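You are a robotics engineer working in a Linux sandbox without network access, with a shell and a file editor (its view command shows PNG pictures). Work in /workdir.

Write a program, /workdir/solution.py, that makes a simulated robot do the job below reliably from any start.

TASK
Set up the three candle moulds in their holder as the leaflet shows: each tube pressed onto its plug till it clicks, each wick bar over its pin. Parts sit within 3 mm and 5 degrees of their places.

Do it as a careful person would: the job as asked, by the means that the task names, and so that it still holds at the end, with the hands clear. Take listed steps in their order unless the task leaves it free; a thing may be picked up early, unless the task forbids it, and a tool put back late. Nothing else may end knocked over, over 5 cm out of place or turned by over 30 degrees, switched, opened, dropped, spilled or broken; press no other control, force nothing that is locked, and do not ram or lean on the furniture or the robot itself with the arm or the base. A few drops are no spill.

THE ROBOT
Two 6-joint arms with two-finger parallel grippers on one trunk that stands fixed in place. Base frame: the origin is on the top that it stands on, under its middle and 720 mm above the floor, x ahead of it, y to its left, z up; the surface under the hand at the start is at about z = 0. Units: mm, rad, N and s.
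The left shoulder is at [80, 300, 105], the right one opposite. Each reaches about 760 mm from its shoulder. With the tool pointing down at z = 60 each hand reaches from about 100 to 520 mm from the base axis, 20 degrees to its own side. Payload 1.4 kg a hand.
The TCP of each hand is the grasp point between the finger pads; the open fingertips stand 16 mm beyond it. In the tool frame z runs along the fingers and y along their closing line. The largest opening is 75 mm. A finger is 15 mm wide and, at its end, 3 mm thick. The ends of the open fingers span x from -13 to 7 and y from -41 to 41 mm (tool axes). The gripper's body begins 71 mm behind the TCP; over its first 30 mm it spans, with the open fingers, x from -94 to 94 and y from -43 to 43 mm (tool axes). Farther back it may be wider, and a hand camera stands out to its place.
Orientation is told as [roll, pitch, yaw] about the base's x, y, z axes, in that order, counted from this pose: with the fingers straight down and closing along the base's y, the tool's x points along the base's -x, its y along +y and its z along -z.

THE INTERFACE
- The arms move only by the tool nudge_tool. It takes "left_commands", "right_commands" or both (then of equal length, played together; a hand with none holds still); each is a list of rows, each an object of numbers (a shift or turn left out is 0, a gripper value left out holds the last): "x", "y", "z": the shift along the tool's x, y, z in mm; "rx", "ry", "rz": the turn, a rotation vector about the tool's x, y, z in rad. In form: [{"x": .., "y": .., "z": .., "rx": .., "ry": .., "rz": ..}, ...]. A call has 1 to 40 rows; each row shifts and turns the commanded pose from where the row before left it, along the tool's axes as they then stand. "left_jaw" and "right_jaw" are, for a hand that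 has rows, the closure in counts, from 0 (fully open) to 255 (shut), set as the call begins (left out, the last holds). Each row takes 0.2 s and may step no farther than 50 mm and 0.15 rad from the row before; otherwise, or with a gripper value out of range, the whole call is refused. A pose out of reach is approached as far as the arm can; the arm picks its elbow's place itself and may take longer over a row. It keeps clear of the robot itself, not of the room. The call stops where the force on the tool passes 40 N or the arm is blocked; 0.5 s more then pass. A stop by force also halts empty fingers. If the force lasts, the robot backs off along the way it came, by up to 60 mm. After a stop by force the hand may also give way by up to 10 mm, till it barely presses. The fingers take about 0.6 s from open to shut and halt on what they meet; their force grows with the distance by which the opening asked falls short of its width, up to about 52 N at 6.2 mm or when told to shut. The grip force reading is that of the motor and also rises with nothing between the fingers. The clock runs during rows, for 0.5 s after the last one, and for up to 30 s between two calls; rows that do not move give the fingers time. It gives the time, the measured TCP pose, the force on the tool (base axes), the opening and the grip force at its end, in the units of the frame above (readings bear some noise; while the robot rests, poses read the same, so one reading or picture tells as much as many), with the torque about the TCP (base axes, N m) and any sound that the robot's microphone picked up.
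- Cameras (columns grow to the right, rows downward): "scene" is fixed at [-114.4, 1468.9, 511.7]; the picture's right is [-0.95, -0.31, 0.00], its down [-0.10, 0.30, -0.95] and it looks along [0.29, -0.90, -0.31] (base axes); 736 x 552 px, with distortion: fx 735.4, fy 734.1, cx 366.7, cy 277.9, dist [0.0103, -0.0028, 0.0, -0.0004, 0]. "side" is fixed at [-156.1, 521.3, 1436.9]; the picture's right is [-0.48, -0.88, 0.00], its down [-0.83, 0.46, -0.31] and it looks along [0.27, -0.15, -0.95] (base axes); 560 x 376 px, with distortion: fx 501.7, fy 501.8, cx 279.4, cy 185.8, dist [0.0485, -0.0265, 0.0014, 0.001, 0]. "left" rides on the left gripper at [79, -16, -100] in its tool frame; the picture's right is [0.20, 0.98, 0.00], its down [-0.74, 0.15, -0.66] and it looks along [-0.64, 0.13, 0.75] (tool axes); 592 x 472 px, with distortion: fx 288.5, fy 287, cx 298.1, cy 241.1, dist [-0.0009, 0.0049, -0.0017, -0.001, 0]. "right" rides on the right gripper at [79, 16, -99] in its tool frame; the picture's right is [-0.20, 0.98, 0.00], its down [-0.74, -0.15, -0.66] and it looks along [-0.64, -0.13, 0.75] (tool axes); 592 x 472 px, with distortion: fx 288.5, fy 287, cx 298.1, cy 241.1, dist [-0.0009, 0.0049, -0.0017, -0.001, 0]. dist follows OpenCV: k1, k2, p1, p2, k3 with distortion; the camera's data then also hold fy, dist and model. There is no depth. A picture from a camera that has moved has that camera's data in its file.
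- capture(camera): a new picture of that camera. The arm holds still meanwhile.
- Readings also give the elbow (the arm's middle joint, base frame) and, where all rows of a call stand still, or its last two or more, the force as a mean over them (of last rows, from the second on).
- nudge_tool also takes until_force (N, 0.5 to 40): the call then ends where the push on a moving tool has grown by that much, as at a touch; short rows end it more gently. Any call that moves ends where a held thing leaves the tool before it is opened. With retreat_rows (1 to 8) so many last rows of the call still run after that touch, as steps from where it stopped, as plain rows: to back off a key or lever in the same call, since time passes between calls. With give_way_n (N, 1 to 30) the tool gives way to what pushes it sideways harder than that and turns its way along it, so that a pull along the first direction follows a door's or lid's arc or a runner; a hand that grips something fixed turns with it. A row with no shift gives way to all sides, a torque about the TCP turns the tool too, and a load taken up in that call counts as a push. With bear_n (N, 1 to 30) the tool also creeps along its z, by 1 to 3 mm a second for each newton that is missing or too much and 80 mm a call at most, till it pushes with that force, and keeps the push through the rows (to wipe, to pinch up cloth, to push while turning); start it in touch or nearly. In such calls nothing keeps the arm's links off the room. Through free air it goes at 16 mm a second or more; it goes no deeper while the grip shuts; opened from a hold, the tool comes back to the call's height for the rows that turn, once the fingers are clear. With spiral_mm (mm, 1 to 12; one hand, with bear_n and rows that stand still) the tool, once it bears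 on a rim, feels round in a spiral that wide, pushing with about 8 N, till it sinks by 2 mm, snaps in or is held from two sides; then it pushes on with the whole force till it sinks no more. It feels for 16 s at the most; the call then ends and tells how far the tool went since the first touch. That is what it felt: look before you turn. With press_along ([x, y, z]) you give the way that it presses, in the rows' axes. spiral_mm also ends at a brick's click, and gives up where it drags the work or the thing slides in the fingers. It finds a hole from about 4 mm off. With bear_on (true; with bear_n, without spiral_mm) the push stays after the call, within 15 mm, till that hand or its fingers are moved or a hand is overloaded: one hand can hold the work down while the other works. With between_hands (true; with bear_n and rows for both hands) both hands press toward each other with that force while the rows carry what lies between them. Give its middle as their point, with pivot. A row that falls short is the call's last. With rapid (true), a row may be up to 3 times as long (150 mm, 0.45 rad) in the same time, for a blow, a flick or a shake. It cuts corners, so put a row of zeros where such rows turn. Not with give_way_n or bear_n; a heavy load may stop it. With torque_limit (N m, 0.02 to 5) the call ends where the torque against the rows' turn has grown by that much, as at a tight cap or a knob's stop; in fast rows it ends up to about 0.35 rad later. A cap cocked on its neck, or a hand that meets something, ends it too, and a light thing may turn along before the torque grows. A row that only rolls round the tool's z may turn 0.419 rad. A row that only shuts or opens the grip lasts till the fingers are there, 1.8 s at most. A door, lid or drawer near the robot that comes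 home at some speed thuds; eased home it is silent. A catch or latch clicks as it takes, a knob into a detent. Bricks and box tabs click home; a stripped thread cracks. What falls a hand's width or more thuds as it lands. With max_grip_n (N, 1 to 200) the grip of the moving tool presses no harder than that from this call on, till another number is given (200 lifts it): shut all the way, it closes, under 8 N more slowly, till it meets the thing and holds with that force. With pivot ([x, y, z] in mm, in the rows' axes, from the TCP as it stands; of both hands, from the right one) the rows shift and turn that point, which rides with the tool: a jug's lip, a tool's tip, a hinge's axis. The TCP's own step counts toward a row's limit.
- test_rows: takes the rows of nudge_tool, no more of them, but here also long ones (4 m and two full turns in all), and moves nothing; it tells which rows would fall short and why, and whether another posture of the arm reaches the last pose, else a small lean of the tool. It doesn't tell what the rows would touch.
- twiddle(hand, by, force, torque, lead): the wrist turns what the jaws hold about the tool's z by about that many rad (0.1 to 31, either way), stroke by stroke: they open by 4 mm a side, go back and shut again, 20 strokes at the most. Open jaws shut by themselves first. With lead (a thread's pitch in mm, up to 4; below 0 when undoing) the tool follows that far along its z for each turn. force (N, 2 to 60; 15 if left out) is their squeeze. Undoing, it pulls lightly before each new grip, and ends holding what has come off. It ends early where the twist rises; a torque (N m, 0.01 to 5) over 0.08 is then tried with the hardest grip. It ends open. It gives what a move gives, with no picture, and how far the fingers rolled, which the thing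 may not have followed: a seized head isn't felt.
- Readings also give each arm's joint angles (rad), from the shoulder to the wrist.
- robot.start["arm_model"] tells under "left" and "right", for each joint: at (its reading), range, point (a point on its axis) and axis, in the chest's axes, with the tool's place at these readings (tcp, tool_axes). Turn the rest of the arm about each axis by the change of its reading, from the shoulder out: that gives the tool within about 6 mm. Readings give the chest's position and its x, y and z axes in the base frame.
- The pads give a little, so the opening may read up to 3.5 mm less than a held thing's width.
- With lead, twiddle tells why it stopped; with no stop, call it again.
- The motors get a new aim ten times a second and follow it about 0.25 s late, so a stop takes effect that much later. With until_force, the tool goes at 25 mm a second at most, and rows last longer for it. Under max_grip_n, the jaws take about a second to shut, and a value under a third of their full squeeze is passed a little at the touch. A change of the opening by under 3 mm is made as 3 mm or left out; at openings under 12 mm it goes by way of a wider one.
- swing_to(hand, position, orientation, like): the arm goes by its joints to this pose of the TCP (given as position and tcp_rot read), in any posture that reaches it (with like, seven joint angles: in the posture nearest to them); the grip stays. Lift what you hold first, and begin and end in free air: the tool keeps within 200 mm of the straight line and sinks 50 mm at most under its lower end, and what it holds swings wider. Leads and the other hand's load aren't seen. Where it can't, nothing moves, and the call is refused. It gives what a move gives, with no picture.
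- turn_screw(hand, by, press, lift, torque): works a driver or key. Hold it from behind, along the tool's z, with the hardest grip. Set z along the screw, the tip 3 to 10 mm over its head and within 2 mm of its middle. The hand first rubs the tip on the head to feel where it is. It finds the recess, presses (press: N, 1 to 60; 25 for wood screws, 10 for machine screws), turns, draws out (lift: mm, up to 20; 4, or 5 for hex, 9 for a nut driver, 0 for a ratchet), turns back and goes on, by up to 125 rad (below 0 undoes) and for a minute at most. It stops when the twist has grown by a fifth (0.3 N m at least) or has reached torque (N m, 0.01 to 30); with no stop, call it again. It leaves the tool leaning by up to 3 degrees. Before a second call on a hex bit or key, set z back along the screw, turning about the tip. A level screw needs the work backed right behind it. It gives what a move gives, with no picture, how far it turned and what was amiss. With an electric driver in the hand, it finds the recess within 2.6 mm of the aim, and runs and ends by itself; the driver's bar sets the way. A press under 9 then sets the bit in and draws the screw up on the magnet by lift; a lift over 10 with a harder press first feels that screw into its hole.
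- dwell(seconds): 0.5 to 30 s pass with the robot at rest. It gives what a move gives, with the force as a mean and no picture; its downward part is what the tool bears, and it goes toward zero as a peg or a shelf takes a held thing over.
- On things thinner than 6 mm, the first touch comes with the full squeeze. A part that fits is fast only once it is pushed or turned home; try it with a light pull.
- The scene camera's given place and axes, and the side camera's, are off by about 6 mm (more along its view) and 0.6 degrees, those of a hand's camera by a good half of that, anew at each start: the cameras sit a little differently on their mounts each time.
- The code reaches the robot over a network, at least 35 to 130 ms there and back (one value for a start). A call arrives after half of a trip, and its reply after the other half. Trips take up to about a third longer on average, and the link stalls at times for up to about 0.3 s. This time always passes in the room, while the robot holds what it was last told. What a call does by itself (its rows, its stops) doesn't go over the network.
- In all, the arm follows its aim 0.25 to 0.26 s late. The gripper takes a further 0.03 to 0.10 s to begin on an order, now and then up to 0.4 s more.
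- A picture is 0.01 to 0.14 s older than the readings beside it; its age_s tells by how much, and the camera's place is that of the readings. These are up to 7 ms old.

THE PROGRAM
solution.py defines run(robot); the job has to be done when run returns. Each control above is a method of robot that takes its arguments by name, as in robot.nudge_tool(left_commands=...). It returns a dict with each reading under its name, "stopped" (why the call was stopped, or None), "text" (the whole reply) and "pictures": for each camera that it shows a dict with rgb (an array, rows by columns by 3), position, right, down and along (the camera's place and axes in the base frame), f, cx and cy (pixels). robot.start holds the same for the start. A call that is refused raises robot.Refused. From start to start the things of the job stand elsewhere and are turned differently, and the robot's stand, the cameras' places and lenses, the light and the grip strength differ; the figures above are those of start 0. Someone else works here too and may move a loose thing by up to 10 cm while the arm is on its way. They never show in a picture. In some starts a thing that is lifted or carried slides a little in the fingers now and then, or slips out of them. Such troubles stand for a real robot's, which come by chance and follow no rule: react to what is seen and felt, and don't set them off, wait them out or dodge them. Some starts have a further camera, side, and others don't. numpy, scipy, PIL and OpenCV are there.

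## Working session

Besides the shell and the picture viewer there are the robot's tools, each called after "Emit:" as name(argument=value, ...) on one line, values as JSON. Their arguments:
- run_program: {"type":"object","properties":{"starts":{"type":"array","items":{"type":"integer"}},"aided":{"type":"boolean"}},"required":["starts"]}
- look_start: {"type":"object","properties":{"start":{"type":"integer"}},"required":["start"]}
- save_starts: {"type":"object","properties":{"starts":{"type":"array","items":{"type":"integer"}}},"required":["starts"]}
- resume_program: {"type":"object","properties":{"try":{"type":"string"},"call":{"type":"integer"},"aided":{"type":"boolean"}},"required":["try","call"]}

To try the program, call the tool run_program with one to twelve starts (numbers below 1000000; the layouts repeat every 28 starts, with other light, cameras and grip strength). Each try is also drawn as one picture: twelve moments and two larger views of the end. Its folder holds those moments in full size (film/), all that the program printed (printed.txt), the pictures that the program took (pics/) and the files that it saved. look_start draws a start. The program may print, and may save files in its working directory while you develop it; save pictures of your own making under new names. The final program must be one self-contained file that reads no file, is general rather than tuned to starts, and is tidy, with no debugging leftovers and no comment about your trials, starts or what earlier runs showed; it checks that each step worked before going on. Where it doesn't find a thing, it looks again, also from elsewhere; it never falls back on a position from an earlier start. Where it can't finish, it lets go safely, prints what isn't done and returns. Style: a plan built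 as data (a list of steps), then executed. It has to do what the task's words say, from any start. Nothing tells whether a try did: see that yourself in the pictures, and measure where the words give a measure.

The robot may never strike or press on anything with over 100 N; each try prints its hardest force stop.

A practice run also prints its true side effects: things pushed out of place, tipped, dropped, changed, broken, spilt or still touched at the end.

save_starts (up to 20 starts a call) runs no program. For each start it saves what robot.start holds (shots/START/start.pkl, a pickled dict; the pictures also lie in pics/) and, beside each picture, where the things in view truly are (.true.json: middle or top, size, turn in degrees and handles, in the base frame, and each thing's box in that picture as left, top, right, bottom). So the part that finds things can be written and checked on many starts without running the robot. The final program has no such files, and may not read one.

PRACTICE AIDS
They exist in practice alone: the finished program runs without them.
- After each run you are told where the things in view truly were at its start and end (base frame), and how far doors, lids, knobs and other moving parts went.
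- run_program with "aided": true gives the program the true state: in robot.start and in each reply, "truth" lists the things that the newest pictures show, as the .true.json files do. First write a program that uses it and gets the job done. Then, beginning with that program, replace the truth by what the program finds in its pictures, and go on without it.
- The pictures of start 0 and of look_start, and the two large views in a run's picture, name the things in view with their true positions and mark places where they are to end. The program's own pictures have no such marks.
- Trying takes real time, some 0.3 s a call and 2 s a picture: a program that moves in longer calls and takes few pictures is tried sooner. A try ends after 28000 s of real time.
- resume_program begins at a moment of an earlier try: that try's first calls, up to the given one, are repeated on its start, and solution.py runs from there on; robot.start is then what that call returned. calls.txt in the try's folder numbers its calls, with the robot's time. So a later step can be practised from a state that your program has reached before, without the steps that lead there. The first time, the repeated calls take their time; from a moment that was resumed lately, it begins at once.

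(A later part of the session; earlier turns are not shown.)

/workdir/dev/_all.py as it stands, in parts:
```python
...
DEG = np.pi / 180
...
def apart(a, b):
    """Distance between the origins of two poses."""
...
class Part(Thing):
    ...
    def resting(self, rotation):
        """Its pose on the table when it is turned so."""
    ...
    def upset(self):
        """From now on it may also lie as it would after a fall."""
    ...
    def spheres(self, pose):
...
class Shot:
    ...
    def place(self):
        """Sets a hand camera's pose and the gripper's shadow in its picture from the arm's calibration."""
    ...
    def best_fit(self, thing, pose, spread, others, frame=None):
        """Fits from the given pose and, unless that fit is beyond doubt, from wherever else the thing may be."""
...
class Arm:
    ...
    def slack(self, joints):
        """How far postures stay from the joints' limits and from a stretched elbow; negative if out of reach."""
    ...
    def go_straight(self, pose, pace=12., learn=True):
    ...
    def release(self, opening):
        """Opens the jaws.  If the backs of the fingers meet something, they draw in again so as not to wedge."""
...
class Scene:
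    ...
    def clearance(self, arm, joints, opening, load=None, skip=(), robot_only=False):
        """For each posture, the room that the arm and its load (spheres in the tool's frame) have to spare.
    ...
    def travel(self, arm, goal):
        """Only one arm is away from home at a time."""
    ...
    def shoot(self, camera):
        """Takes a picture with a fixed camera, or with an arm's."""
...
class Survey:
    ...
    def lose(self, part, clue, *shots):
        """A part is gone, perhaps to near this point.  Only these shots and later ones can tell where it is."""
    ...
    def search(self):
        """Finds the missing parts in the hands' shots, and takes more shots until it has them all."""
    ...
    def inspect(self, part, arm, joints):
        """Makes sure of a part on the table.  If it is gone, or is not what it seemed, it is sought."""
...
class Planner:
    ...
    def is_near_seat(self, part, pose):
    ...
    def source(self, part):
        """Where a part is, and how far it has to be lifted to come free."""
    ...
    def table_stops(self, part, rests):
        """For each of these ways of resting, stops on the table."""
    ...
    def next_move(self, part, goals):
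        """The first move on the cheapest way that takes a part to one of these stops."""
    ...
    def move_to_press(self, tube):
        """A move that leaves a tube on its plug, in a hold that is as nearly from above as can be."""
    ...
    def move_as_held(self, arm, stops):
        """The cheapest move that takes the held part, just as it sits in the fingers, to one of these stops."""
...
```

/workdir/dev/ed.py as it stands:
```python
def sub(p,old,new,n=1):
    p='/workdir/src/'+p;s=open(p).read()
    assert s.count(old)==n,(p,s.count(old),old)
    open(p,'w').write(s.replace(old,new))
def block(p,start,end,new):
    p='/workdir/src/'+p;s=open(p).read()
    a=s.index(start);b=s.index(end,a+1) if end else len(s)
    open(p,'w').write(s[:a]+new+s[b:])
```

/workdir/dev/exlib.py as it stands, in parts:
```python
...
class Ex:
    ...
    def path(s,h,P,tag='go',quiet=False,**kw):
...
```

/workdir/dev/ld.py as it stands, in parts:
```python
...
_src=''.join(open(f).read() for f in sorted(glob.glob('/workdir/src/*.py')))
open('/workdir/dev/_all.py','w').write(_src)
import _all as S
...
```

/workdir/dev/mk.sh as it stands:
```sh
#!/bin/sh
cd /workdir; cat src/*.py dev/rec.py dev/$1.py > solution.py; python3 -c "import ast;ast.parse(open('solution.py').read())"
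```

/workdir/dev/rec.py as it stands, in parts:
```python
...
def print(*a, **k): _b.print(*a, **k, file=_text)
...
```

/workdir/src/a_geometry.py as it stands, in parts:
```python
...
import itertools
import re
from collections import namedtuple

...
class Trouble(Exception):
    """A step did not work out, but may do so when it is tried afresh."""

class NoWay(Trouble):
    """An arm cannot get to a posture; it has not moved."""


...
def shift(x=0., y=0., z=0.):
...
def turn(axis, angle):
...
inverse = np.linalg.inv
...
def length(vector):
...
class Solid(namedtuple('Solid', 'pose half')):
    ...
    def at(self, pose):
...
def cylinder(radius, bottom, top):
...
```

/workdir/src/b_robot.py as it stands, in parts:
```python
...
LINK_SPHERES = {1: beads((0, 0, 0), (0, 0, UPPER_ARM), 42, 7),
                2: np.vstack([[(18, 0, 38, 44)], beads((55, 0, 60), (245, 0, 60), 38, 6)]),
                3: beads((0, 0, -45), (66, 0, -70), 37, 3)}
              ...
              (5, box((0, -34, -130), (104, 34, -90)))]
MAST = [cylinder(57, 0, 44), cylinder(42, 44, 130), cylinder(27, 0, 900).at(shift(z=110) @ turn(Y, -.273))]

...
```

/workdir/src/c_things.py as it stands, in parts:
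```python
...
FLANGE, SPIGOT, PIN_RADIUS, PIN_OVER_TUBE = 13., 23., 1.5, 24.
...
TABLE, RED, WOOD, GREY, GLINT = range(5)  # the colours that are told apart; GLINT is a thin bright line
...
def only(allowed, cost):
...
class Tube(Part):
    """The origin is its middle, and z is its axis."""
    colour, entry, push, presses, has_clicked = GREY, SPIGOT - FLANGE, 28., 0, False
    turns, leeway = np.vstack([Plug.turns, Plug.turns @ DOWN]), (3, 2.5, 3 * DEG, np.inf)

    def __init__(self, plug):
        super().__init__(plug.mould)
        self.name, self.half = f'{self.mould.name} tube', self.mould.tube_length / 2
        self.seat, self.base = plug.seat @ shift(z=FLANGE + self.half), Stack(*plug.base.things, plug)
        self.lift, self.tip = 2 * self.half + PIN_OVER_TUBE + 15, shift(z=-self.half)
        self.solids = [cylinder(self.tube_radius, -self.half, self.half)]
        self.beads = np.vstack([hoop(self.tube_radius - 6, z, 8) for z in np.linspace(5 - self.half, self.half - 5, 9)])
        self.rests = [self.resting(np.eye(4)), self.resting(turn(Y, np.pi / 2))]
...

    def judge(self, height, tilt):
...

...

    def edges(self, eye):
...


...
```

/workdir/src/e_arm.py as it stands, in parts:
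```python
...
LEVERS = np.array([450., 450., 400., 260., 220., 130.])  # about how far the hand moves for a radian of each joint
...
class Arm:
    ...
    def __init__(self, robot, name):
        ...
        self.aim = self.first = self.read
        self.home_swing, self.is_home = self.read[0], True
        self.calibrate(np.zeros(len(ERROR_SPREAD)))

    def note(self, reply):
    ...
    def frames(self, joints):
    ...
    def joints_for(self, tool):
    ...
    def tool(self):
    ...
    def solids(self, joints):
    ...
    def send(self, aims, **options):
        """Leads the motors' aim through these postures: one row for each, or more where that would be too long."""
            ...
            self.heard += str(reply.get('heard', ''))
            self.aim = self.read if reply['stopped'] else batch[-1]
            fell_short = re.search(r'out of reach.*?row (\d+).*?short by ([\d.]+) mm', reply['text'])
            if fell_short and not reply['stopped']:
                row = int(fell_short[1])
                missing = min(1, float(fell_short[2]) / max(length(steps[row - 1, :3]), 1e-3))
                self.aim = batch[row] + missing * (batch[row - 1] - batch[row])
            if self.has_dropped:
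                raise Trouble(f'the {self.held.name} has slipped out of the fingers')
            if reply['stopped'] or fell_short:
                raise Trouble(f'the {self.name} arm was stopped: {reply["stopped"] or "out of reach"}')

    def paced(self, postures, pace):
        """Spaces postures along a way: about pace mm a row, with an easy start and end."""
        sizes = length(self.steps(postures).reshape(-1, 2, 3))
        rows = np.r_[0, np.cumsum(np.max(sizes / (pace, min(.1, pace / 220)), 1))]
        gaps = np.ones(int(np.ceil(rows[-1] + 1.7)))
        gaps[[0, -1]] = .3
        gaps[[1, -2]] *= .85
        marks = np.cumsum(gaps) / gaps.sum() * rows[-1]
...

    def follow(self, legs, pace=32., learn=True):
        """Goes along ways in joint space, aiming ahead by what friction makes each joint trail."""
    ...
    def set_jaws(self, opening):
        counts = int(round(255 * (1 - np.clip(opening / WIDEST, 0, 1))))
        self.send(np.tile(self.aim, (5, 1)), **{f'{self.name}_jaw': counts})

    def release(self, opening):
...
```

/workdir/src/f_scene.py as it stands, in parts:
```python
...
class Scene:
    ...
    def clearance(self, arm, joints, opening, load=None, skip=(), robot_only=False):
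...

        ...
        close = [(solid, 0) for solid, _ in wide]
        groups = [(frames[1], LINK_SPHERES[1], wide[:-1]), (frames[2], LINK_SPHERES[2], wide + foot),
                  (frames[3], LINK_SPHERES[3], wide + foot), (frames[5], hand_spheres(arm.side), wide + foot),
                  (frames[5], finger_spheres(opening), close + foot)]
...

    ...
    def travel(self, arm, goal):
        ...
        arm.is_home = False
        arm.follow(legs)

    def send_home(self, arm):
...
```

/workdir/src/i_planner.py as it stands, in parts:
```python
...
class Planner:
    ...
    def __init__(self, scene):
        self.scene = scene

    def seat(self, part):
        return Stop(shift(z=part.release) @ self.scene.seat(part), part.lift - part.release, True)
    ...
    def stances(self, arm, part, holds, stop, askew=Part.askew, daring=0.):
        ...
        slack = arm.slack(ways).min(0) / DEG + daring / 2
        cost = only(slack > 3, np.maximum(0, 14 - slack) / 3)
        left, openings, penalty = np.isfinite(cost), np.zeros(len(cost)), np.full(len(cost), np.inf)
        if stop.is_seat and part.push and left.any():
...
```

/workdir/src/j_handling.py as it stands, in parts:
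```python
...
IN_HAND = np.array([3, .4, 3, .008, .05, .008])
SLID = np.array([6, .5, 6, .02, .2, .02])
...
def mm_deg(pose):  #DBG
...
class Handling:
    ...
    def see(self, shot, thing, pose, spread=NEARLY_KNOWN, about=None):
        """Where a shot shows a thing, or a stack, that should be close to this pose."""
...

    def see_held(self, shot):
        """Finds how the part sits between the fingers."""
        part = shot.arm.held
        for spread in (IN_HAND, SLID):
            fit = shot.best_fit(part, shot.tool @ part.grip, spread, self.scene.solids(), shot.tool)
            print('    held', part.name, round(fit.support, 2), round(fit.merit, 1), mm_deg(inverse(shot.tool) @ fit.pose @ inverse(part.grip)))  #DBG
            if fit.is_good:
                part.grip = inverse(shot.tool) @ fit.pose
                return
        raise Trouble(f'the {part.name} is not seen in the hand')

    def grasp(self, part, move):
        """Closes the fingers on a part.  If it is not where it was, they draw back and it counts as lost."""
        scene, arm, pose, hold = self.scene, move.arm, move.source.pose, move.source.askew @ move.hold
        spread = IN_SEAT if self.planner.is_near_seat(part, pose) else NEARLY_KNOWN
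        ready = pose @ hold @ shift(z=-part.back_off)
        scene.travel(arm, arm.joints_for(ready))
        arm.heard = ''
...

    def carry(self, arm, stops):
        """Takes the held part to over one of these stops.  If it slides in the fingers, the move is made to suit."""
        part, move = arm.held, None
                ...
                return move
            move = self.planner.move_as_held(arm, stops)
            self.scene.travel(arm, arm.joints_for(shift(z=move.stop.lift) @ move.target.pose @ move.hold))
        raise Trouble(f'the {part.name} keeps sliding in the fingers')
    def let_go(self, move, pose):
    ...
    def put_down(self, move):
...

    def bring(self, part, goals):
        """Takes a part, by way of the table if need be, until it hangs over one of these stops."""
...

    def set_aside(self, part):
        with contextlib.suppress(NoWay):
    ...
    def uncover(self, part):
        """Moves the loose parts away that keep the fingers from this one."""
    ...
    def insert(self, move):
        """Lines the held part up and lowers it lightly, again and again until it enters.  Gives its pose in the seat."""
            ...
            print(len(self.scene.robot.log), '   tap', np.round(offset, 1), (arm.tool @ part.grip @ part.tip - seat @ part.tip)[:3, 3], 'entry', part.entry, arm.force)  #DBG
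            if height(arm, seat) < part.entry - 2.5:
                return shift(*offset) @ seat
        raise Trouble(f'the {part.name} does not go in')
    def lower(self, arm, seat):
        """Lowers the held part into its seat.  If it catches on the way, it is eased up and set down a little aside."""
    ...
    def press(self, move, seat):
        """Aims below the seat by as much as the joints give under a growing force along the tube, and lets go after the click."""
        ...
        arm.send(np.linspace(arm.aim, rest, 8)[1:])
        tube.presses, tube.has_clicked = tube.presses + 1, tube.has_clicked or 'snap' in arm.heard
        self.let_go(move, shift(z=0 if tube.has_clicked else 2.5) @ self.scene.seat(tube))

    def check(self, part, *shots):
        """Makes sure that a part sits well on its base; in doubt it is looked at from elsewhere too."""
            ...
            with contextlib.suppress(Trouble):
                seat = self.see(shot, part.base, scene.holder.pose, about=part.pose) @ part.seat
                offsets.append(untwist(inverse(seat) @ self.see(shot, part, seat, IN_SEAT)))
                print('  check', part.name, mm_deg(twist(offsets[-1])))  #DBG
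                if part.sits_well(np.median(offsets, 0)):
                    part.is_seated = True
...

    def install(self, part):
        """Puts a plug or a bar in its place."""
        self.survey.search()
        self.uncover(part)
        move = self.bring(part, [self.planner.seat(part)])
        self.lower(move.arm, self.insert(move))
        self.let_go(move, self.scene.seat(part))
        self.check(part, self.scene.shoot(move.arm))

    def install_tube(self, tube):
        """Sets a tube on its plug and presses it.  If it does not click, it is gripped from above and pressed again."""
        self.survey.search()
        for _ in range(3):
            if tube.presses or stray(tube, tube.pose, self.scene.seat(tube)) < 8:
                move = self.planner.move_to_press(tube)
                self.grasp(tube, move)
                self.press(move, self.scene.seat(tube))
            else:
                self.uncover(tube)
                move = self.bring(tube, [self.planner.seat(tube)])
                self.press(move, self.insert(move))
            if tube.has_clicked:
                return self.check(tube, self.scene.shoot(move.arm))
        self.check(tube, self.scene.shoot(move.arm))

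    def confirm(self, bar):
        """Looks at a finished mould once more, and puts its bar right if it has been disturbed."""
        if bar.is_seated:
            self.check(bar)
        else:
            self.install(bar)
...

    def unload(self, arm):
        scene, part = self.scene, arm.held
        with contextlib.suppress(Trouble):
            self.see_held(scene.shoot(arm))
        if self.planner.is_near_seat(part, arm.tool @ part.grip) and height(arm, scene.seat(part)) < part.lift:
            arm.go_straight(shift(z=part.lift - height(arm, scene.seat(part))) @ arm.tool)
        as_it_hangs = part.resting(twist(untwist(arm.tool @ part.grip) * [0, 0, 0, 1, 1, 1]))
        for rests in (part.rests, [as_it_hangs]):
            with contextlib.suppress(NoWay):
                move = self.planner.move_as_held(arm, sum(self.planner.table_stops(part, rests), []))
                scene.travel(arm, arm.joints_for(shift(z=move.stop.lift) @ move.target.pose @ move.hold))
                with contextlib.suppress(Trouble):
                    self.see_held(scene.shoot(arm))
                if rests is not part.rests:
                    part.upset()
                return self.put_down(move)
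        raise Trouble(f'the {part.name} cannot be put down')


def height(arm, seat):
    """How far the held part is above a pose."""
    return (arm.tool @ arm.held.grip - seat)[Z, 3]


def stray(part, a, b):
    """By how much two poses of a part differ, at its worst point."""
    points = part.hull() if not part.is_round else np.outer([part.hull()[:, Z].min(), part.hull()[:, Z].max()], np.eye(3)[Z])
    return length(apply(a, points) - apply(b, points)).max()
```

```bash
cd /workdir && cp -r src bak/src_e && cat > /tmp/e.py <<'E'
import sys;sys.path.insert(0,'/workdir/dev')
from ed import *
sub('a_geometry.py','import re\n','')
sub('a_geometry.py','''class NoWay(Trouble):
    """An arm cannot get to a posture; it has not moved."""
''','''class Blocked(Trouble):
    """An arm does not get to where it is sent."""


class NoWay(Blocked):
    """That is known beforehand, so the arm has not moved."""
''')
sub('b_robot.py','cylinder(27, 0, 900).at(shift(z=110) @ turn(Y, -.273))]','cylinder(31, 0, 900).at(shift(-3, 0, 110) @ turn(Y, -.33))]')
block('e_arm.py','            self.aim = self.read if reply[\'stopped\'] else batch[-1]','    def paced(','''            self.aim = self.read if reply['stopped'] else batch[-1]
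            fell_short = 'out of reach' in reply['text']
            if fell_short or not self.knows_aim:
                self.reset_aim(reply)
            if self.has_dropped:
                raise Trouble(f'the {self.held.name} has slipped out of the fingers')
            if reply['stopped'] or fell_short:
                raise Blocked(f'the {self.name} arm was stopped: {reply["stopped"] or "out of reach"}')

    def reset_aim(self, reply):
        """After a row that fell short the motors' aim is unknown, so it is set to where the hand is."""
        self.aim, self.knows_aim = self.read, False
        with contextlib.suppress(self.robot.Refused):
            self.note(self.robot.swing_to(hand=self.name, position=reply[f'{self.name}_position'],
                                          orientation=reply[f'{self.name}_tcp_rot'], like=reply[f'{self.name}_joint angles']))
            self.knows_aim = True

''')
sub('e_arm.py','''        self.home_swing, self.is_home = self.read[0], True
''','''        self.home_swing, self.is_home, self.knows_aim = self.read[0], True, True
''')
sub('e_arm.py','''        self.send(np.tile(self.aim, (5, 1)), **{f'{self.name}_jaw': counts})
''','''        with contextlib.suppress(Blocked):
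            return self.send(np.tile(self.aim, (5, 1)), **{f'{self.name}_jaw': counts})
        self.send(np.tile(self.aim, (5, 1)), **{f'{self.name}_jaw': counts})
''')
sub('f_scene.py','''        groups = [(frames[1], LINK_SPHERES[1], wide[:-1]), (frames[2], LINK_SPHERES[2], wide + foot),
''','''        mast = [(MAST[-1], 25)]
        groups = [(frames[1], LINK_SPHERES[1], wide[:-1] + mast), (frames[2], LINK_SPHERES[2], wide + foot + mast),
''')
sub('f_scene.py','''        arm.follow(legs)
''','''        arm.follow(legs, 32. if arm.held is None else 16.)
''')
sub('c_things.py',"colour, entry, push, presses, has_clicked = GREY, SPIGOT - FLANGE, 28., 0, False","colour, entry, push, has_clicked = GREY, SPIGOT - FLANGE, 28., False")
sub('i_planner.py','''        self.scene = scene

    def seat(''','''        self.scene, self.shunned = scene, []

    @contextlib.contextmanager
    def heeding(self, arm, tool):
        """If the arm is blocked on its way to or from this pose, later plans keep away from it."""
        try:
            yield
        except Blocked:
            self.shunned.append((arm, np.nan_to_num(arm.joints_for(tool))))
            raise

    def seat(''')
sub('i_planner.py','''        cost = only(slack > 3, np.maximum(0, 14 - slack) / 3)
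''','''        cost = only(slack > 3, np.maximum(0, 14 - slack) / 3 + sum(15 * np.exp(-(length((ways[0] - joints) * LEVERS) / 200) ** 2)
                                                                   for each, joints in self.shunned if each is arm))
''')
block('j_handling.py','    def see_held(','    def grasp(','''    def see_held(self, shot):
        """Finds how the part sits between the fingers.  That it has slid down or swung is believed only on good grounds."""
        part, others = shot.arm.held, self.scene.solids()
        pose = shot.tool @ part.grip
        fit = shot.best_fit(part, pose, IN_HAND, others, shot.tool)
        print('    held', part.name, round(fit.support, 2), round(fit.merit, 1), mm_deg(inverse(shot.tool) @ fit.pose @ inverse(part.grip)))  #DBG
        if fit.support < .85:
            down = shot.tool[:3, [X, Z]] @ -shot.tool[Z, [X, Z]]
            fits = [shot.fit(part, shift(*drop * down) @ pose, IN_HAND, others, shot.tool, (5, 3, 2)) for drop in range(5, 41, 5)]
            slid = max(fits + [shot.best_fit(part, pose, SLID, others, shot.tool)], key=lambda each: each.merit)
            fit = slid if slid.merit > fit.merit + 1.8 * fit.is_good else fit
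            if fit is slid: print('    held slid', round(fit.support, 2), round(fit.merit, 1), mm_deg(inverse(shot.tool) @ fit.pose @ inverse(part.grip)))  #DBG
        if not fit.is_good:
            raise Trouble(f'the {part.name} is not seen in the hand')
        part.grip = inverse(shot.tool) @ fit.pose

''')
E
python3 /tmp/e.py; sed -n 1,60p dev/why.py
```

```text
from ld import *
import collections
def why(scene,part,stop):
    for arm in scene.arms:
        out=[]
        for k,t in enumerate(part.turns):
            for h,w,sc in zip(part.holds.poses,part.holds.widths,part.holds.seat_costs):
                tool=stop.pose@t@h
                if tool[2,2]>=0 or abs(tool[2,1])>.3 or (stop.is_seat and sc==np.inf): continue
                ways=arm.joints_for(np.stack([tool,tool@shift(z=-part.back_off),shift(z=stop.lift)@tool]))
                sl=arm.slack(ways).min()
                if sl<3*DEG:
                    if np.isnan(ways).any(): r='far'
                    else: r='j%d'%(1+np.argmin(np.minimum(ways-JOINT_LOW,JOINT_HIGH-ways).min(0)))
                    out.append((r,sl/DEG));continue
                fr=arm.frames(ways);o=scene.other(arm);best=(99,)
                obst=[(t_.name,s,6) for t_ in scene.things([part]) for s in t_.solids_at()]+[('mast',s,20) for s in MAST]+[('ofoot',s,20) for s in arm_foot(o.side)]+[('oarm',s,40) for s in o.solids(o.home)]+[('foot',s,8) for s in arm_foot(arm.side)]+[('wall',s,0) for s in scene.walls]+[('floor',box((-3e3,-3e3,-1e3),(3e3,3e3,0)),6)]
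                for gn,f,sp in (('upper',fr[1],LINK_SPHERES[1]),('fore',fr[2],LINK_SPHERES[2]),('wrist',fr[3],LINK_SPHERES[3]),('hand',fr[5],hand_spheres(arm.side)),('fing',fr[5],finger_spheres(min(75,w+12)))):
                    for n,s,al in obst:
                        if gn=='upper' and n in('foot','floor'): continue
                        d=(s.distance(apply(f,sp[:,:3]))-sp[:,3]).min()-(0 if gn=='fing' and al==6 else al)
                        best=min(best,(d,gn+'-'+n))
                    if gn in('hand','fing'): best=min(best,((LINK_BOXES[0][1].distance(apply(inverse(fr[1])@f,sp[:,:3]))-sp[:,3]).min()-14,gn+'-self'))
                out.append((best[1]+f' w{w:.0f}',best[0]))
        d=collections.defaultdict(list)
        for r,v in out: d[r].append(v)
        print('   ',arm.name,{r:(len(v),round(float(max(v)))) for r,v in d.items()})
if __name__=='__main__':
  for spec in sys.argv[1:]:
    s,name,kind=spec.split(':');scene=scene_from_truth(int(s));pl=Planner(scene)
    order=scene.parts;part=[p for p in order if p.name==name.replace('_',' ')][0]
    if kind!='now':
        for p in order[:order.index(part)]: p.pose=scene.holder.pose@p.seat
    print(spec,part.pose[:2,3],'holder',scene.holder.pose[:2,3]);why(scene,part,pl.seat(part) if kind=='seat' else Stop(part.pose,LIFT,False))
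```

```bash
cd /workdir && cat > /tmp/e.py <<'E'
import sys;sys.path.insert(0,'/workdir/dev')
from ed import *
block('j_handling.py','    def bring(','    def set_aside(','''    def pick_up(self, part, goals):
        """Makes sure of a part and lifts it, in a hold that suits the way to one of these stops.  Gives the move."""
        planner = self.planner
        move = planner.next_move(part, goals)
        if not planner.is_near_seat(part, part.pose):
            with planner.heeding(move.arm, move.source.pose @ move.hold):
                self.survey.inspect(part, move.arm, move.arm.joints_for(move.source.pose @ move.hold @ shift(z=-55)))
            move = planner.next_move(part, goals)
        print(len(self.scene.robot.log), 'move', part.name, move.arm.name, 'w', move.width, 'hold', move.hold[:3, 3], round(np.arcsin(-move.hold[2, 0]) / DEG), 'from', part.pose[:3, 3], 'to', move.stop.pose[:3, 3], move.stop.is_seat, self.planner.debug)  #DBG
        lift = planner.source(part).lift
        with planner.heeding(move.arm, move.source.pose @ move.hold):
            self.grasp(part, move)
            move.arm.go_straight(shift(z=lift) @ move.arm.tool, 14.)
        return move

    def bring(self, part, goals):
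        """Takes a part, by way of the table if need be, until it hangs over one of these stops."""
        for _ in range(5):
            move = self.pick_up(part, goals)
            with self.planner.heeding(move.arm, move.target.pose @ move.hold):
                move = self.carry(move.arm, move.stop)
                if any(move.stop is goal for goal in goals):
                    return move
                self.put_down(move)
        raise Trouble(f'the {part.name} does not get to its place')

''')
sub('j_handling.py','''    def carry(self, arm, stops):
        """Takes the held part to over one of these stops.  If it slides in the fingers, the move is made to suit."""''','''    def carry(self, arm, stop):
        """Takes the held part to over a stop.  If it slides in the fingers, the move is made to suit."""''')
sub('j_handling.py','''            move = self.planner.move_as_held(arm, stops)
''','''            move = self.planner.move_as_held(arm, [stop])
''')
sub('j_handling.py','''            if height(arm, seat) < part.entry - 2.5:
                return''','''            if length((arm.tool @ part.grip @ part.tip - seat @ part.tip)[:2, 3]) > 12:
                raise Blocked(f'the {part.name} is pushed aside')
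            if height(arm, seat) < part.entry - 2.5:
                return''')
sub('j_handling.py','''        tube.presses, tube.has_clicked = tube.presses + 1, tube.has_clicked or 'snap' in arm.heard
''','''        tube.has_clicked |= 'snap' in arm.heard
''')
block('j_handling.py','    def install(','    def confirm(','''    def install(self, part):
        """Puts a plug or a bar in its place."""
        self.survey.search()
        self.uncover(part)
        move = self.bring(part, [self.planner.seat(part)])
        with self.planner.heeding(move.arm, move.target.pose @ move.hold):
            self.lower(move.arm, self.insert(move))
        self.let_go(move, self.scene.seat(part))
        self.check(part, self.scene.shoot(move.arm))

    def install_tube(self, tube):
        """Sets a tube on its plug and presses it.  If it does not click, it is gripped from above and pressed again."""
        self.survey.search()
        for _ in range(3):
            is_on_plug = stray(tube, tube.pose, self.scene.seat(tube)) < 12
            if is_on_plug:
                move = self.planner.move_to_press(tube)
            else:
                tube.has_clicked = False
                self.uncover(tube)
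                move = self.bring(tube, [self.planner.seat(tube)])
            with self.planner.heeding(move.arm, move.target.pose @ move.hold):
                if is_on_plug:
                    self.grasp(tube, move)
                self.press(move, self.scene.seat(tube) if is_on_plug else self.insert(move))
            if tube.has_clicked:
                break
        self.check(tube, self.scene.shoot(move.arm))

''')
block('j_handling.py','    def unload(','def height(','''    def unload(self, arm):
        """Puts the held part on a free spot of the table, or else down where it is."""
        scene, part = self.scene, arm.held
        with contextlib.suppress(Trouble):
            self.see_held(scene.shoot(arm))
        if self.planner.is_near_seat(part, arm.tool @ part.grip) and height(arm, scene.seat(part)) < part.lift:
            with contextlib.suppress(Blocked):
                arm.go_straight(shift(z=part.lift - height(arm, scene.seat(part))) @ arm.tool)
        pose = arm.tool @ part.grip
        as_it_hangs = part.resting(shift(*-pose[:3, 3]) @ pose)
        for rests in (part.rests, [as_it_hangs]) if (pose - as_it_hangs)[Z, 3] > 5 else ():
            with contextlib.suppress(NoWay):
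                move = self.planner.move_as_held(arm, sum(self.planner.table_stops(part, rests), []))
                with self.planner.heeding(arm, move.target.pose @ move.hold):
                    scene.travel(arm, arm.joints_for(shift(z=move.stop.lift) @ move.target.pose @ move.hold))
                    with contextlib.suppress(Trouble):
                        self.see_held(scene.shoot(arm))
                    if rests is not part.rests:
                        part.upset()
                    return self.put_down(move)
        self.leave(arm)

    def leave(self, arm):
        """Lowers the held part as far as there is room under it, and lets go."""
        part = arm.held
        poses = shift(z=-np.arange(0, 500, 2.)) @ arm.tool
        joints = arm.joints_for(poses)
        room = self.scene.clearance(arm, np.nan_to_num(joints), arm.opening, part.spheres(part.grip))
        lowest = max(0, np.argmax((room < min(room[0], -2) - 1) | (arm.slack(joints) < 0)) - 1)
        with contextlib.suppress(Blocked):
            arm.go_straight(poses[lowest], 6., learn=False)
        part.upset()
        self.survey.lose(part, (arm.tool @ part.grip)[:3, 3])
        arm.release(arm.held_width + 16)
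        arm.go_straight(arm.tool @ shift(z=-part.back_off))


''')
sub('j_handling.py','''                seat = self.see(shot, part.base, scene.holder.pose, about=part.pose) @ part.seat
''','''                seat = self.see(shot, part.base, scene.holder.pose, about=part.pose) @ part.seat
                if apart(seat, part.pose) > 12:
                    continue
''')
E
python3 /tmp/e.py; OMP_NUM_THREADS=1 timeout 560 python3 dev/p1.py
```

```text
0 (9s, 13) 
1 (12s, 14) ASIDE long bar inf c15 lw14t20
2 (9s, 13) slim tube[102. 128.] c49 lw36t-60>lw36t30
3 (19s, 13) slim tube[ 118. -138.] c64 rw36t-90>rw36t54
4 (7s, 12) slim tube[399. 119.] c61 rw36t-60>lw36t38
5 (7s, 12) 
6 (5s, 12) 
7 (6s, 12) slim tube[125. 203.] c51 lw36t75>lw36t30
9 (12s, 15) 
10 (5s, 12) 
11 (11s, 13) ASIDE middle bar inf c13 lw14t10
12 (8s, 14) ASIDE long bar inf c14 lw14t10
13 (10s, 14) 
14 (5s, 12) 
15 (6s, 13) 
16 (4s, 11) stout tube[316. 275.] c24 lw56t46
17 (5s, 12) 
18 (8s, 14) stout plug[746. -38.] c46 rw3t80>lw3t10 | slim tube[ 207. -205.] c49 rw36t-50>lw36t46
19 (5s, 11) 
20 (5s, 12) 
21 (6s, 12) 
22 (5s, 12) 
23 (5s, 12) 
24 (13s, 13) ASIDE long bar inf c14 lw14t15 | stout tube[142. 113.] c36 lw56t86>lw56t-42>lw56t22
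25 (5s, 12) 
26 (8s, 13) 
27 (8s, 13) 
36 (8s, 13) slim tube[114. -79.] c46 lw36t-58>rw36t46 | long bar[  31. -152.] c27 rw14t10*
```

```bash
cd /workdir && dev/mk.sh x3
```

```text
(no output)
```

Emit:
run_program(starts=[25,26,27,28,29,30,31,32,33,34,35,37])

```text
start 25: the program ran to its end; ended at 852 s after 436 calls; force stops 0; side effects: none; picture: runs/023_start25/film.png
truly, at the start (base frame, mm): slim mould plug middle [526.0, 72.0, 84.0], turned 31.0 degrees; short wick bar middle [437.0, -33.0, 9.0], turned -66.0 degrees; middle mould plug middle [649.0, 362.0, 69.0], turned 130.0 degrees; middle wick bar middle [177.0, 137.0, 9.0], turned -177.0 degrees; stout mould plug middle [437.0, 311.0, 54.0], turned 7.0 degrees; long wick bar middle [597.0, 286.0, 9.0], turned -139.0 degrees; slim mould tube middle [301.0, 238.0, 18.0], turned -77.0 degrees; middle mould tube middle [301.0, -50.0, 23.0], turned -2.0 degrees; stout mould tube middle [217.0, 41.0, 27.0], turned 81.0 degrees
truly, at the end (base frame, mm): slim mould plug middle [467.0, 213.0, 98.0], turned 4.0 degrees; short wick bar middle [466.0, 213.0, 160.0], turned -135.0 degrees; middle mould plug middle [406.0, 153.0, 83.0], turned 34.0 degrees; middle wick bar middle [405.0, 153.0, 130.0], turned 45.0 degrees; stout mould plug middle [342.0, 88.0, 68.0], turned 64.0 degrees; long wick bar middle [341.0, 88.0, 100.0], turned -135.0 degrees; slim mould tube middle [467.0, 213.0, 92.0], turned 121.0 degrees; middle mould tube middle [406.0, 153.0, 77.0], turned 150.0 degrees; stout mould tube middle [342.0, 88.0, 62.0], turned -89.0 degrees
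142 the slim plug does not sit as it should
The three moulds are set up.
cpu 106

start 26: the program ran to its end; ended at 721 s after 255 calls; force stops 0; side effects: none; picture: runs/023_start26/film.png
truly, at the start (base frame, mm): slim mould plug middle [461.0, 103.0, 84.0], turned 131.0 degrees; short wick bar middle [487.0, -8.0, 9.0], turned -29.0 degrees; middle mould plug middle [686.0, 6.0, 69.0], turned 138.0 degrees; middle wick bar middle [458.0, -119.0, 9.0], turned 169.0 degrees; stout mould plug middle [255.0, -160.0, 54.0], turned 148.0 degrees; long wick bar middle [149.0, -163.0, 9.0], turned 122.0 degrees; slim mould tube middle [94.0, 120.0, 18.0], turned -10.0 degrees; middle mould tube middle [-110.0, 84.0, 23.0], turned -120.0 degrees; stout mould tube middle [136.0, 45.0, 27.0], turned 180.0 degrees; leaflet middle [589.0, -309.0, 133.0], turned -177.0 degrees
truly, at the end (base frame, mm): 
208 the right hand finds no place to look from
223 there is no free way for the right arm
244 there is no free way for the right arm
256 the left hand finds no place to look from
256 the right hand finds no place to look from
256 the right hand finds no place to look from
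256 the right hand finds no place to look from
256 the right hand finds no place to look from
Not done: press the middle tube onto its plug; press the slim tube ont
cpu 788

start 27: the program ran to its end; ended at 841 s after 409 calls; force stops 0; side effects: none; picture: runs/023_start27/film.png
truly, at the start (base frame, mm): slim mould plug middle [259.0, 9.0, 84.0], turned 111.0 degrees; short wick bar middle [385.0, -315.0, 9.0], turned 119.0 degrees; middle mould plug middle [169.0, -142.0, 69.0], turned 81.0 degrees; middle wick bar middle [379.0, -71.0, 9.0], turned 169.0 degrees; stout mould plug middle [198.0, 150.0, 54.0], turned -84.0 degrees; long wick bar middle [106.0, -447.0, 9.0], turned -177.0 degrees; slim mould tube middle [413.0, -425.0, 18.0], turned -166.0 degrees; middle mould tube middle [307.0, -581.0, 23.0], turned 172.0 degrees; stout mould tube middle [242.0, -435.0, 28.0], turned -80.0 degrees; leaflet middle [576.0, 30.0, 133.0], turned -80.0 degrees
truly, at the end (base frame, mm): slim mould plug middle [279.0, -170.0, 98.0], turned 93.0 degrees; short wick bar middle [279.0, -169.0, 160.0], turned -90.0 degrees; middle mould plug middle [279.0, -254.0, 83.0], turned 36.0 degrees; middle wick bar middle [279.0, -255.0, 130.0], turned 91.0 degrees; stout mould plug middle [280.0, -346.0, 68.0], turned 82.0 degrees; long wick bar middle [280.0, -345.0, 100.0], turned 90.0 degrees; slim mould tube middle [279.0, -170.0, 92.0], turned 64.0 degrees; middle mould tube middle [279.0, -254.0, 77.0], turned -145.0 degrees; stout mould tube middle [280.0, -346.0, 62.0], turned -168.0 degrees; flower block middle [225.0, 835.0, 9.0], turned -90.0 degrees
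The three moulds are set up.
cpu 117

start 28: the program ran to its end; ended at 808 s after 392 calls; force stops 0; side effects: none; picture: runs/023_start28/film.png
truly, at the start (base frame, mm): slim mould plug middle [138.0, 511.0, 84.0], turned -177.0 degrees; short wick bar middle [174.0, 145.0, 9.0], turned -10.0 degrees; middle mould plug middle [278.0, 545.0, 69.0], turned -50.0 degrees; middle wick bar middle [200.0, 301.0, 9.0], turned -161.0 degrees; stout mould plug middle [304.0, 676.0, 54.0], turned 160.0 degrees; long wick bar middle [438.0, 82.0, 9.0], turned 37.0 degrees; slim mould tube middle [203.0, 59.0, 18.0], turned 148.0 degrees; middle mould tube middle [420.0, 286.0, 23.0], turned -69.0 degrees; stout mould tube middle [402.0, -235.0, 27.0], turned -11.0 degrees; leaflet middle [615.0, 466.0, 133.0], turned -85.0 degrees
truly, at the end (base frame, mm): slim mould plug middle [329.0, 281.0, 98.0], turned 109.0 degrees; short wick bar middle [329.0, 280.0, 160.0], turned 89.0 degrees; middle mould plug middle [329.0, 195.0, 83.0], turned -112.0 degrees; middle wick bar middle [328.0, 195.0, 130.0], turned 90.0 degrees; stout mould plug middle [330.0, 105.0, 68.0], turned -21.0 degrees; long wick bar middle [330.0, 106.0, 100.0], turned -90.0 degrees; slim mould tube middle [329.0, 281.0, 92.0], turned 164.0 degrees; middle mould tube middle [329.0, 195.0, 77.0], turned 120.0 degrees; stout mould tube middle [330.0, 105.0, 62.0], turned -75.0 degrees
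The three moulds are set up.
cpu 105

start 29: the program ran to its end; ended at 926 s after 437 calls; force stops 0; side effects: none; picture: runs/023_start29/film.png
truly, at the start (base frame, mm): slim mould plug middle [408.0, 297.0, 84.0], turned 94.0 degrees; short wick bar middle [18.0, -122.0, 9.0], turned -105.0 degrees; middle mould plug middle [591.0, 427.0, 69.0], turned -46.0 degrees; middle wick bar middle [255.0, 300.0, 9.0], turned -121.0 degrees; stout mould plug middle [422.0, -31.0, 54.0], turned -170.0 degrees; long wick bar middle [565.0, 199.0, 9.0], turned -5.0 degrees; slim mould tube middle [341.0, -164.0, 18.0], turned 156.0 degrees; middle mould tube middle [173.0, -80.0, 23.0], turned 40.0 degrees; stout mould tube middle [232.0, 149.0, 27.0], turned -152.0 degrees; leaflet middle [742.0, 40.0, 133.0], turned -129.0 degrees
truly, at the end (base frame, mm): slim mould plug middle [431.0, 176.0, 98.0], turned 37.0 degrees; short wick bar middle [431.0, 176.0, 160.0], turned 45.0 degrees; middle mould plug middle [371.0, 117.0, 83.0], turned -138.0 degrees; middle wick bar middle [371.0, 117.0, 130.0], turned 45.0 degrees; stout mould plug middle [307.0, 54.0, 68.0], turned -153.0 degrees; long wick bar middle [306.0, 53.0, 100.0], turned -135.0 degrees; slim mould tube middle [431.0, 176.0, 92.0], turned -90.0 degrees; middle mould tube middle [371.0, 117.0, 77.0], turned -91.0 degrees; stout mould tube middle [307.0, 54.0, 62.0], turned 135.0 degrees
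66 the long bar is not seen where it should be
The three moulds are set up.
cpu 124

start 30: the program ran to its end; ended at 868 s after 411 calls; force stops 0; side effects: none; picture: runs/023_start30/film.png
truly, at the start (base frame, mm): slim mould plug middle [261.0, 201.0, 84.0], turned 6.0 degrees; short wick bar middle [358.0, -44.0, 9.0], turned -113.0 degrees; middle mould plug middle [493.0, 277.0, 69.0], turned 31.0 degrees; middle wick bar middle [553.0, 525.0, 9.0], turned -178.0 degrees; stout mould plug middle [666.0, 435.0, 54.0], turned -156.0 degrees; long wick bar middle [357.0, 301.0, 9.0], turned 99.0 degrees; slim mould tube middle [102.0, 128.0, 18.0], turned -125.0 degrees; middle mould tube middle [-80.0, -126.0, 23.0], turned 10.0 degrees; stout mould tube middle [105.0, -53.0, 27.0], turned -1.0 degrees
truly, at the end (base frame, mm): slim mould plug middle [360.0, 177.0, 98.0], turned -80.0 degrees; short wick bar middle [360.0, 178.0, 160.0], turned -135.0 degrees; middle mould plug middle [300.0, 117.0, 83.0], turned -78.0 degrees; middle wick bar middle [300.0, 117.0, 130.0], turned 45.0 degrees; stout mould plug middle [237.0, 54.0, 68.0], turned -170.0 degrees; long wick bar middle [237.0, 55.0, 100.0], turned 45.0 degrees; slim mould tube middle [360.0, 177.0, 92.0], turned 165.0 degrees; middle mould tube middle [300.0, 117.0, 77.0], turned 70.0 degrees; stout mould tube middle [237.0, 54.0, 62.0], turned -45.0 degrees
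The three moulds are set up.
cpu 130

start 31: the program ran to its end; ended at 955 s after 491 calls; force stops 0; side effects: none; picture: runs/023_start31/film.png
truly, at the start (base frame, mm): slim mould plug middle [472.0, 138.0, 84.0], turned -25.0 degrees; short wick bar middle [489.0, 64.0, 9.0], turned -98.0 degrees; middle mould plug middle [691.0, -77.0, 69.0], turned -43.0 degrees; middle wick bar middle [368.0, 115.0, 9.0], turned -97.0 degrees; stout mould plug middle [481.0, -141.0, 54.0], turned 153.0 degrees; long wick bar middle [214.0, -141.0, 9.0], turned 132.0 degrees; slim mould tube middle [118.0, -138.0, 18.0], turned 118.0 degrees; middle mould tube middle [344.0, -156.0, 23.0], turned -57.0 degrees; stout mould tube middle [263.0, 180.0, 27.0], turned -104.0 degrees; leaflet middle [584.0, -352.0, 133.0], turned -175.0 degrees
truly, at the end (base frame, mm): slim mould plug middle [480.0, -28.0, 98.0], turned -88.0 degrees; short wick bar middle [479.0, -28.0, 161.0], turned 1.0 degrees; middle mould plug middle [395.0, -30.0, 83.0], turned -26.0 degrees; middle wick bar middle [394.0, -30.0, 130.0], turned 0.0 degrees; stout mould plug middle [305.0, -31.0, 68.0], turned 154.0 degrees; long wick bar middle [304.0, -32.0, 100.0], turned 180.0 degrees; slim mould tube middle [479.0, -28.0, 94.0], turned -120.0 degrees; middle mould tube middle [395.0, -30.0, 77.0], turned 15.0 degrees; stout mould tube middle [305.0, -31.0, 62.0], turned -1.0 degrees; leaflet middle [584.0, -352.0, 133.0], turned -175.0 degrees
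417 the middle bar is not seen where it should be
The three moulds are set up.
cpu 141

start 32: the program ran to its end; ended at 847 s after 396 calls; force stops 0; side effects: none; picture: runs/023_start32/film.png
truly, at the start (base frame, mm): slim mould plug middle [522.0, 232.0, 84.0], turned -51.0 degrees; short wick bar middle [85.0, 123.0, 9.0], turned -15.0 degrees; middle mould plug middle [692.0, 373.0, 69.0], turned 131.0 degrees; middle wick bar middle [142.0, 199.0, 9.0], turned 67.0 degrees; stout mould plug middle [605.0, 326.0, 54.0], turned 175.0 degrees; long wick bar middle [267.0, 235.0, 9.0], turned -161.0 degrees; slim mould tube middle [399.0, 119.0, 18.0], turned -138.0 degrees; middle mould tube middle [292.0, -6.0, 23.0], turned 150.0 degrees; stout mould tube middle [188.0, -89.0, 27.0], turned -7.0 degrees; leaflet middle [703.0, 111.0, 133.0], turned -126.0 degrees
truly, at the end (base frame, mm): slim mould plug middle [431.0, 248.0, 98.0], turned 13.0 degrees; short wick bar middle [431.0, 248.0, 160.0], turned 45.0 degrees; middle mould plug middle [372.0, 188.0, 83.0], turned 40.0 degrees; middle wick bar middle [373.0, 188.0, 130.0], turned 44.0 degrees; stout mould plug middle [308.0, 125.0, 68.0], turned -141.0 degrees; long wick bar middle [308.0, 125.0, 100.0], turned -135.0 degrees; slim mould tube middle [431.0, 248.0, 92.0], turned 150.0 degrees; middle mould tube middle [372.0, 188.0, 77.0], turned 75.0 degrees; stout mould tube middle [308.0, 125.0, 62.0], turned -16.0 degrees
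336 the left arm was stopped: out of reach
The three moulds are set up.
cpu 110

start 33: the program ran to its end; ended at 979 s after 454 calls; force stops 0; side effects: none; picture: runs/023_start33/film.png
truly, at the start (base frame, mm): slim mould plug middle [595.0, 169.0, 84.0], turned 71.0 degrees; short wick bar middle [107.0, -109.0, 9.0], turned -155.0 degrees; middle mould plug middle [701.0, 258.0, 69.0], turned -24.0 degrees; middle wick bar middle [445.0, 473.0, 9.0], turned -122.0 degrees; stout mould plug middle [336.0, 253.0, 54.0], turned -159.0 degrees; long wick bar middle [393.0, 23.0, 9.0], turned -13.0 degrees; slim mould tube middle [185.0, 27.0, 18.0], turned 2.0 degrees; middle mould tube middle [222.0, -118.0, 23.0], turned -160.0 degrees; stout mould tube middle [322.0, -62.0, 27.0], turned -43.0 degrees; leaflet middle [672.0, -8.0, 133.0], turned -141.0 degrees
truly, at the end (base frame, mm): slim mould plug middle [468.0, 212.0, 98.0], turned -1.0 degrees; short wick bar middle [467.0, 212.0, 160.0], turned 45.0 degrees; middle mould plug middle [406.0, 153.0, 83.0], turned -167.0 degrees; middle wick bar middle [406.0, 154.0, 130.0], turned -135.0 degrees; stout mould plug middle [342.0, 88.0, 68.0], turned 128.0 degrees; long wick bar middle [342.0, 87.0, 100.0], turned 45.0 degrees; slim mould tube middle [468.0, 212.0, 92.0], turned -89.0 degrees; middle mould tube middle [406.0, 153.0, 77.0], turned -135.0 degrees; stout mould tube middle [342.0, 88.0, 62.0], turned 135.0 degrees
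The three moulds are set up.
cpu 142

start 34: the program ran to its end; ended at 836 s after 406 calls; force stops 0; side effects: none; picture: runs/023_start34/film.png
truly, at the start (base frame, mm): slim mould plug middle [234.0, 207.0, 84.0], turned 12.0 degrees; short wick bar middle [351.0, -494.0, 9.0], turned -108.0 degrees; middle mould plug middle [183.0, 123.0, 69.0], turned -69.0 degrees; middle wick bar middle [178.0, -427.0, 9.0], turned -70.0 degrees; stout mould plug middle [412.0, -123.0, 54.0], turned -124.0 degrees; long wick bar middle [271.0, -21.0, 9.0], turned -73.0 degrees; slim mould tube middle [415.0, -297.0, 18.0], turned 58.0 degrees; middle mould tube middle [189.0, -269.0, 23.0], turned -118.0 degrees; stout mould tube middle [222.0, -654.0, 27.0], turned -106.0 degrees; leaflet middle [593.0, -114.0, 133.0], turned -91.0 degrees
truly, at the end (base frame, mm): slim mould plug middle [280.0, -171.0, 98.0], turned -104.0 degrees; short wick bar middle [279.0, -171.0, 160.0], turned -90.0 degrees; middle mould plug middle [280.0, -255.0, 83.0], turned -137.0 degrees; middle wick bar middle [280.0, -255.0, 130.0], turned -90.0 degrees; stout mould plug middle [279.0, -345.0, 68.0], turned -29.0 degrees; long wick bar middle [279.0, -345.0, 100.0], turned 90.0 degrees; slim mould tube middle [280.0, -171.0, 92.0], turned -180.0 degrees; middle mould tube middle [280.0, -255.0, 77.0], turned 78.0 degrees; stout mould tube middle [279.0, -345.0, 62.0], turned 135.0 degrees; flower block middle [225.0, 835.0, 9.0], turned -90.0 degrees
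227 the middle tube cannot be put down as it is held
The three moulds are set up.
cpu 118

start 35: the program ran to its end; ended at 808 s after 392 calls; force stops 0; side effects: none; picture: runs/023_start35/film.png
truly, at the start (base frame, mm): slim mould plug middle [503.0, 221.0, 84.0], turned 140.0 degrees; short wick bar middle [68.0, 92.0, 9.0], turned -124.0 degrees; middle mould plug middle [251.0, 362.0, 69.0], turned -16.0 degrees; middle wick bar middle [389.0, 88.0, 9.0], turned -97.0 degrees; stout mould plug middle [537.0, 295.0, 54.0], turned 136.0 degrees; long wick bar middle [421.0, 160.0, 9.0], turned 165.0 degrees; slim mould tube middle [125.0, 203.0, 18.0], turned 63.0 degrees; middle mould tube middle [75.0, -98.0, 23.0], turned -3.0 degrees; stout mould tube middle [226.0, 5.0, 28.0], turned -62.0 degrees; leaflet middle [587.0, 41.0, 133.0], turned -136.0 degrees
truly, at the end (base frame, mm): slim mould plug middle [325.0, 213.0, 98.0], turned 67.0 degrees; short wick bar middle [324.0, 213.0, 160.0], turned -135.0 degrees; middle mould plug middle [264.0, 153.0, 83.0], turned -18.0 degrees; middle wick bar middle [264.0, 153.0, 130.0], turned -135.0 degrees; stout mould plug middle [202.0, 89.0, 68.0], turned 12.0 degrees; long wick bar middle [201.0, 88.0, 100.0], turned -136.0 degrees; slim mould tube middle [325.0, 213.0, 92.0], turned -175.0 degrees; middle mould tube middle [264.0, 153.0, 77.0], turned -30.0 degrees; stout mould tube middle [202.0, 89.0, 62.0], turned 3.0 degrees
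354 the left arm was stopped: out of reach
358 the left arm was stopped: out of reach
The three moulds are set up.
cpu 120

start 37: the program ran to its end; ended at 1033 s after 472 calls; force stops 0; side effects: none; picture: runs/023_start37/film.png
truly, at the start (base frame, mm): slim mould plug middle [510.0, 301.0, 84.0], turned -17.0 degrees; short wick bar middle [555.0, 111.0, 9.0], turned 164.0 degrees; middle mould plug middle [770.0, 410.0, 69.0], turned -9.0 degrees; middle wick bar middle [391.0, 54.0, 9.0], turned 40.0 degrees; stout mould plug middle [368.0, 299.0, 54.0], turned 151.0 degrees; long wick bar middle [265.0, 166.0, 9.0], turned -78.0 degrees; slim mould tube middle [155.0, 110.0, 18.0], turned -89.0 degrees; middle mould tube middle [465.0, 59.0, 23.0], turned -132.0 degrees; stout mould tube middle [143.0, -165.0, 27.0], turned -41.0 degrees; leaflet middle [671.0, -48.0, 133.0], turned -138.0 degrees
truly, at the end (base frame, mm): slim mould plug middle [430.0, 177.0, 98.0], turned -81.0 degrees; short wick bar middle [430.0, 177.0, 160.0], turned 45.0 degrees; middle mould plug middle [370.0, 117.0, 83.0], turned -97.0 degrees; middle wick bar middle [371.0, 116.0, 130.0], turned 45.0 degrees; stout mould plug middle [308.0, 53.0, 68.0], turned 33.0 degrees; long wick bar middle [309.0, 53.0, 100.0], turned -135.0 degrees; slim mould tube middle [430.0, 177.0, 92.0], turned 14.0 degrees; middle mould tube middle [370.0, 117.0, 77.0], turned -44.0 degrees; stout mould tube middle [308.0, 53.0, 62.0], turned -149.0 degrees
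The three moulds are set up.
cpu 122
```

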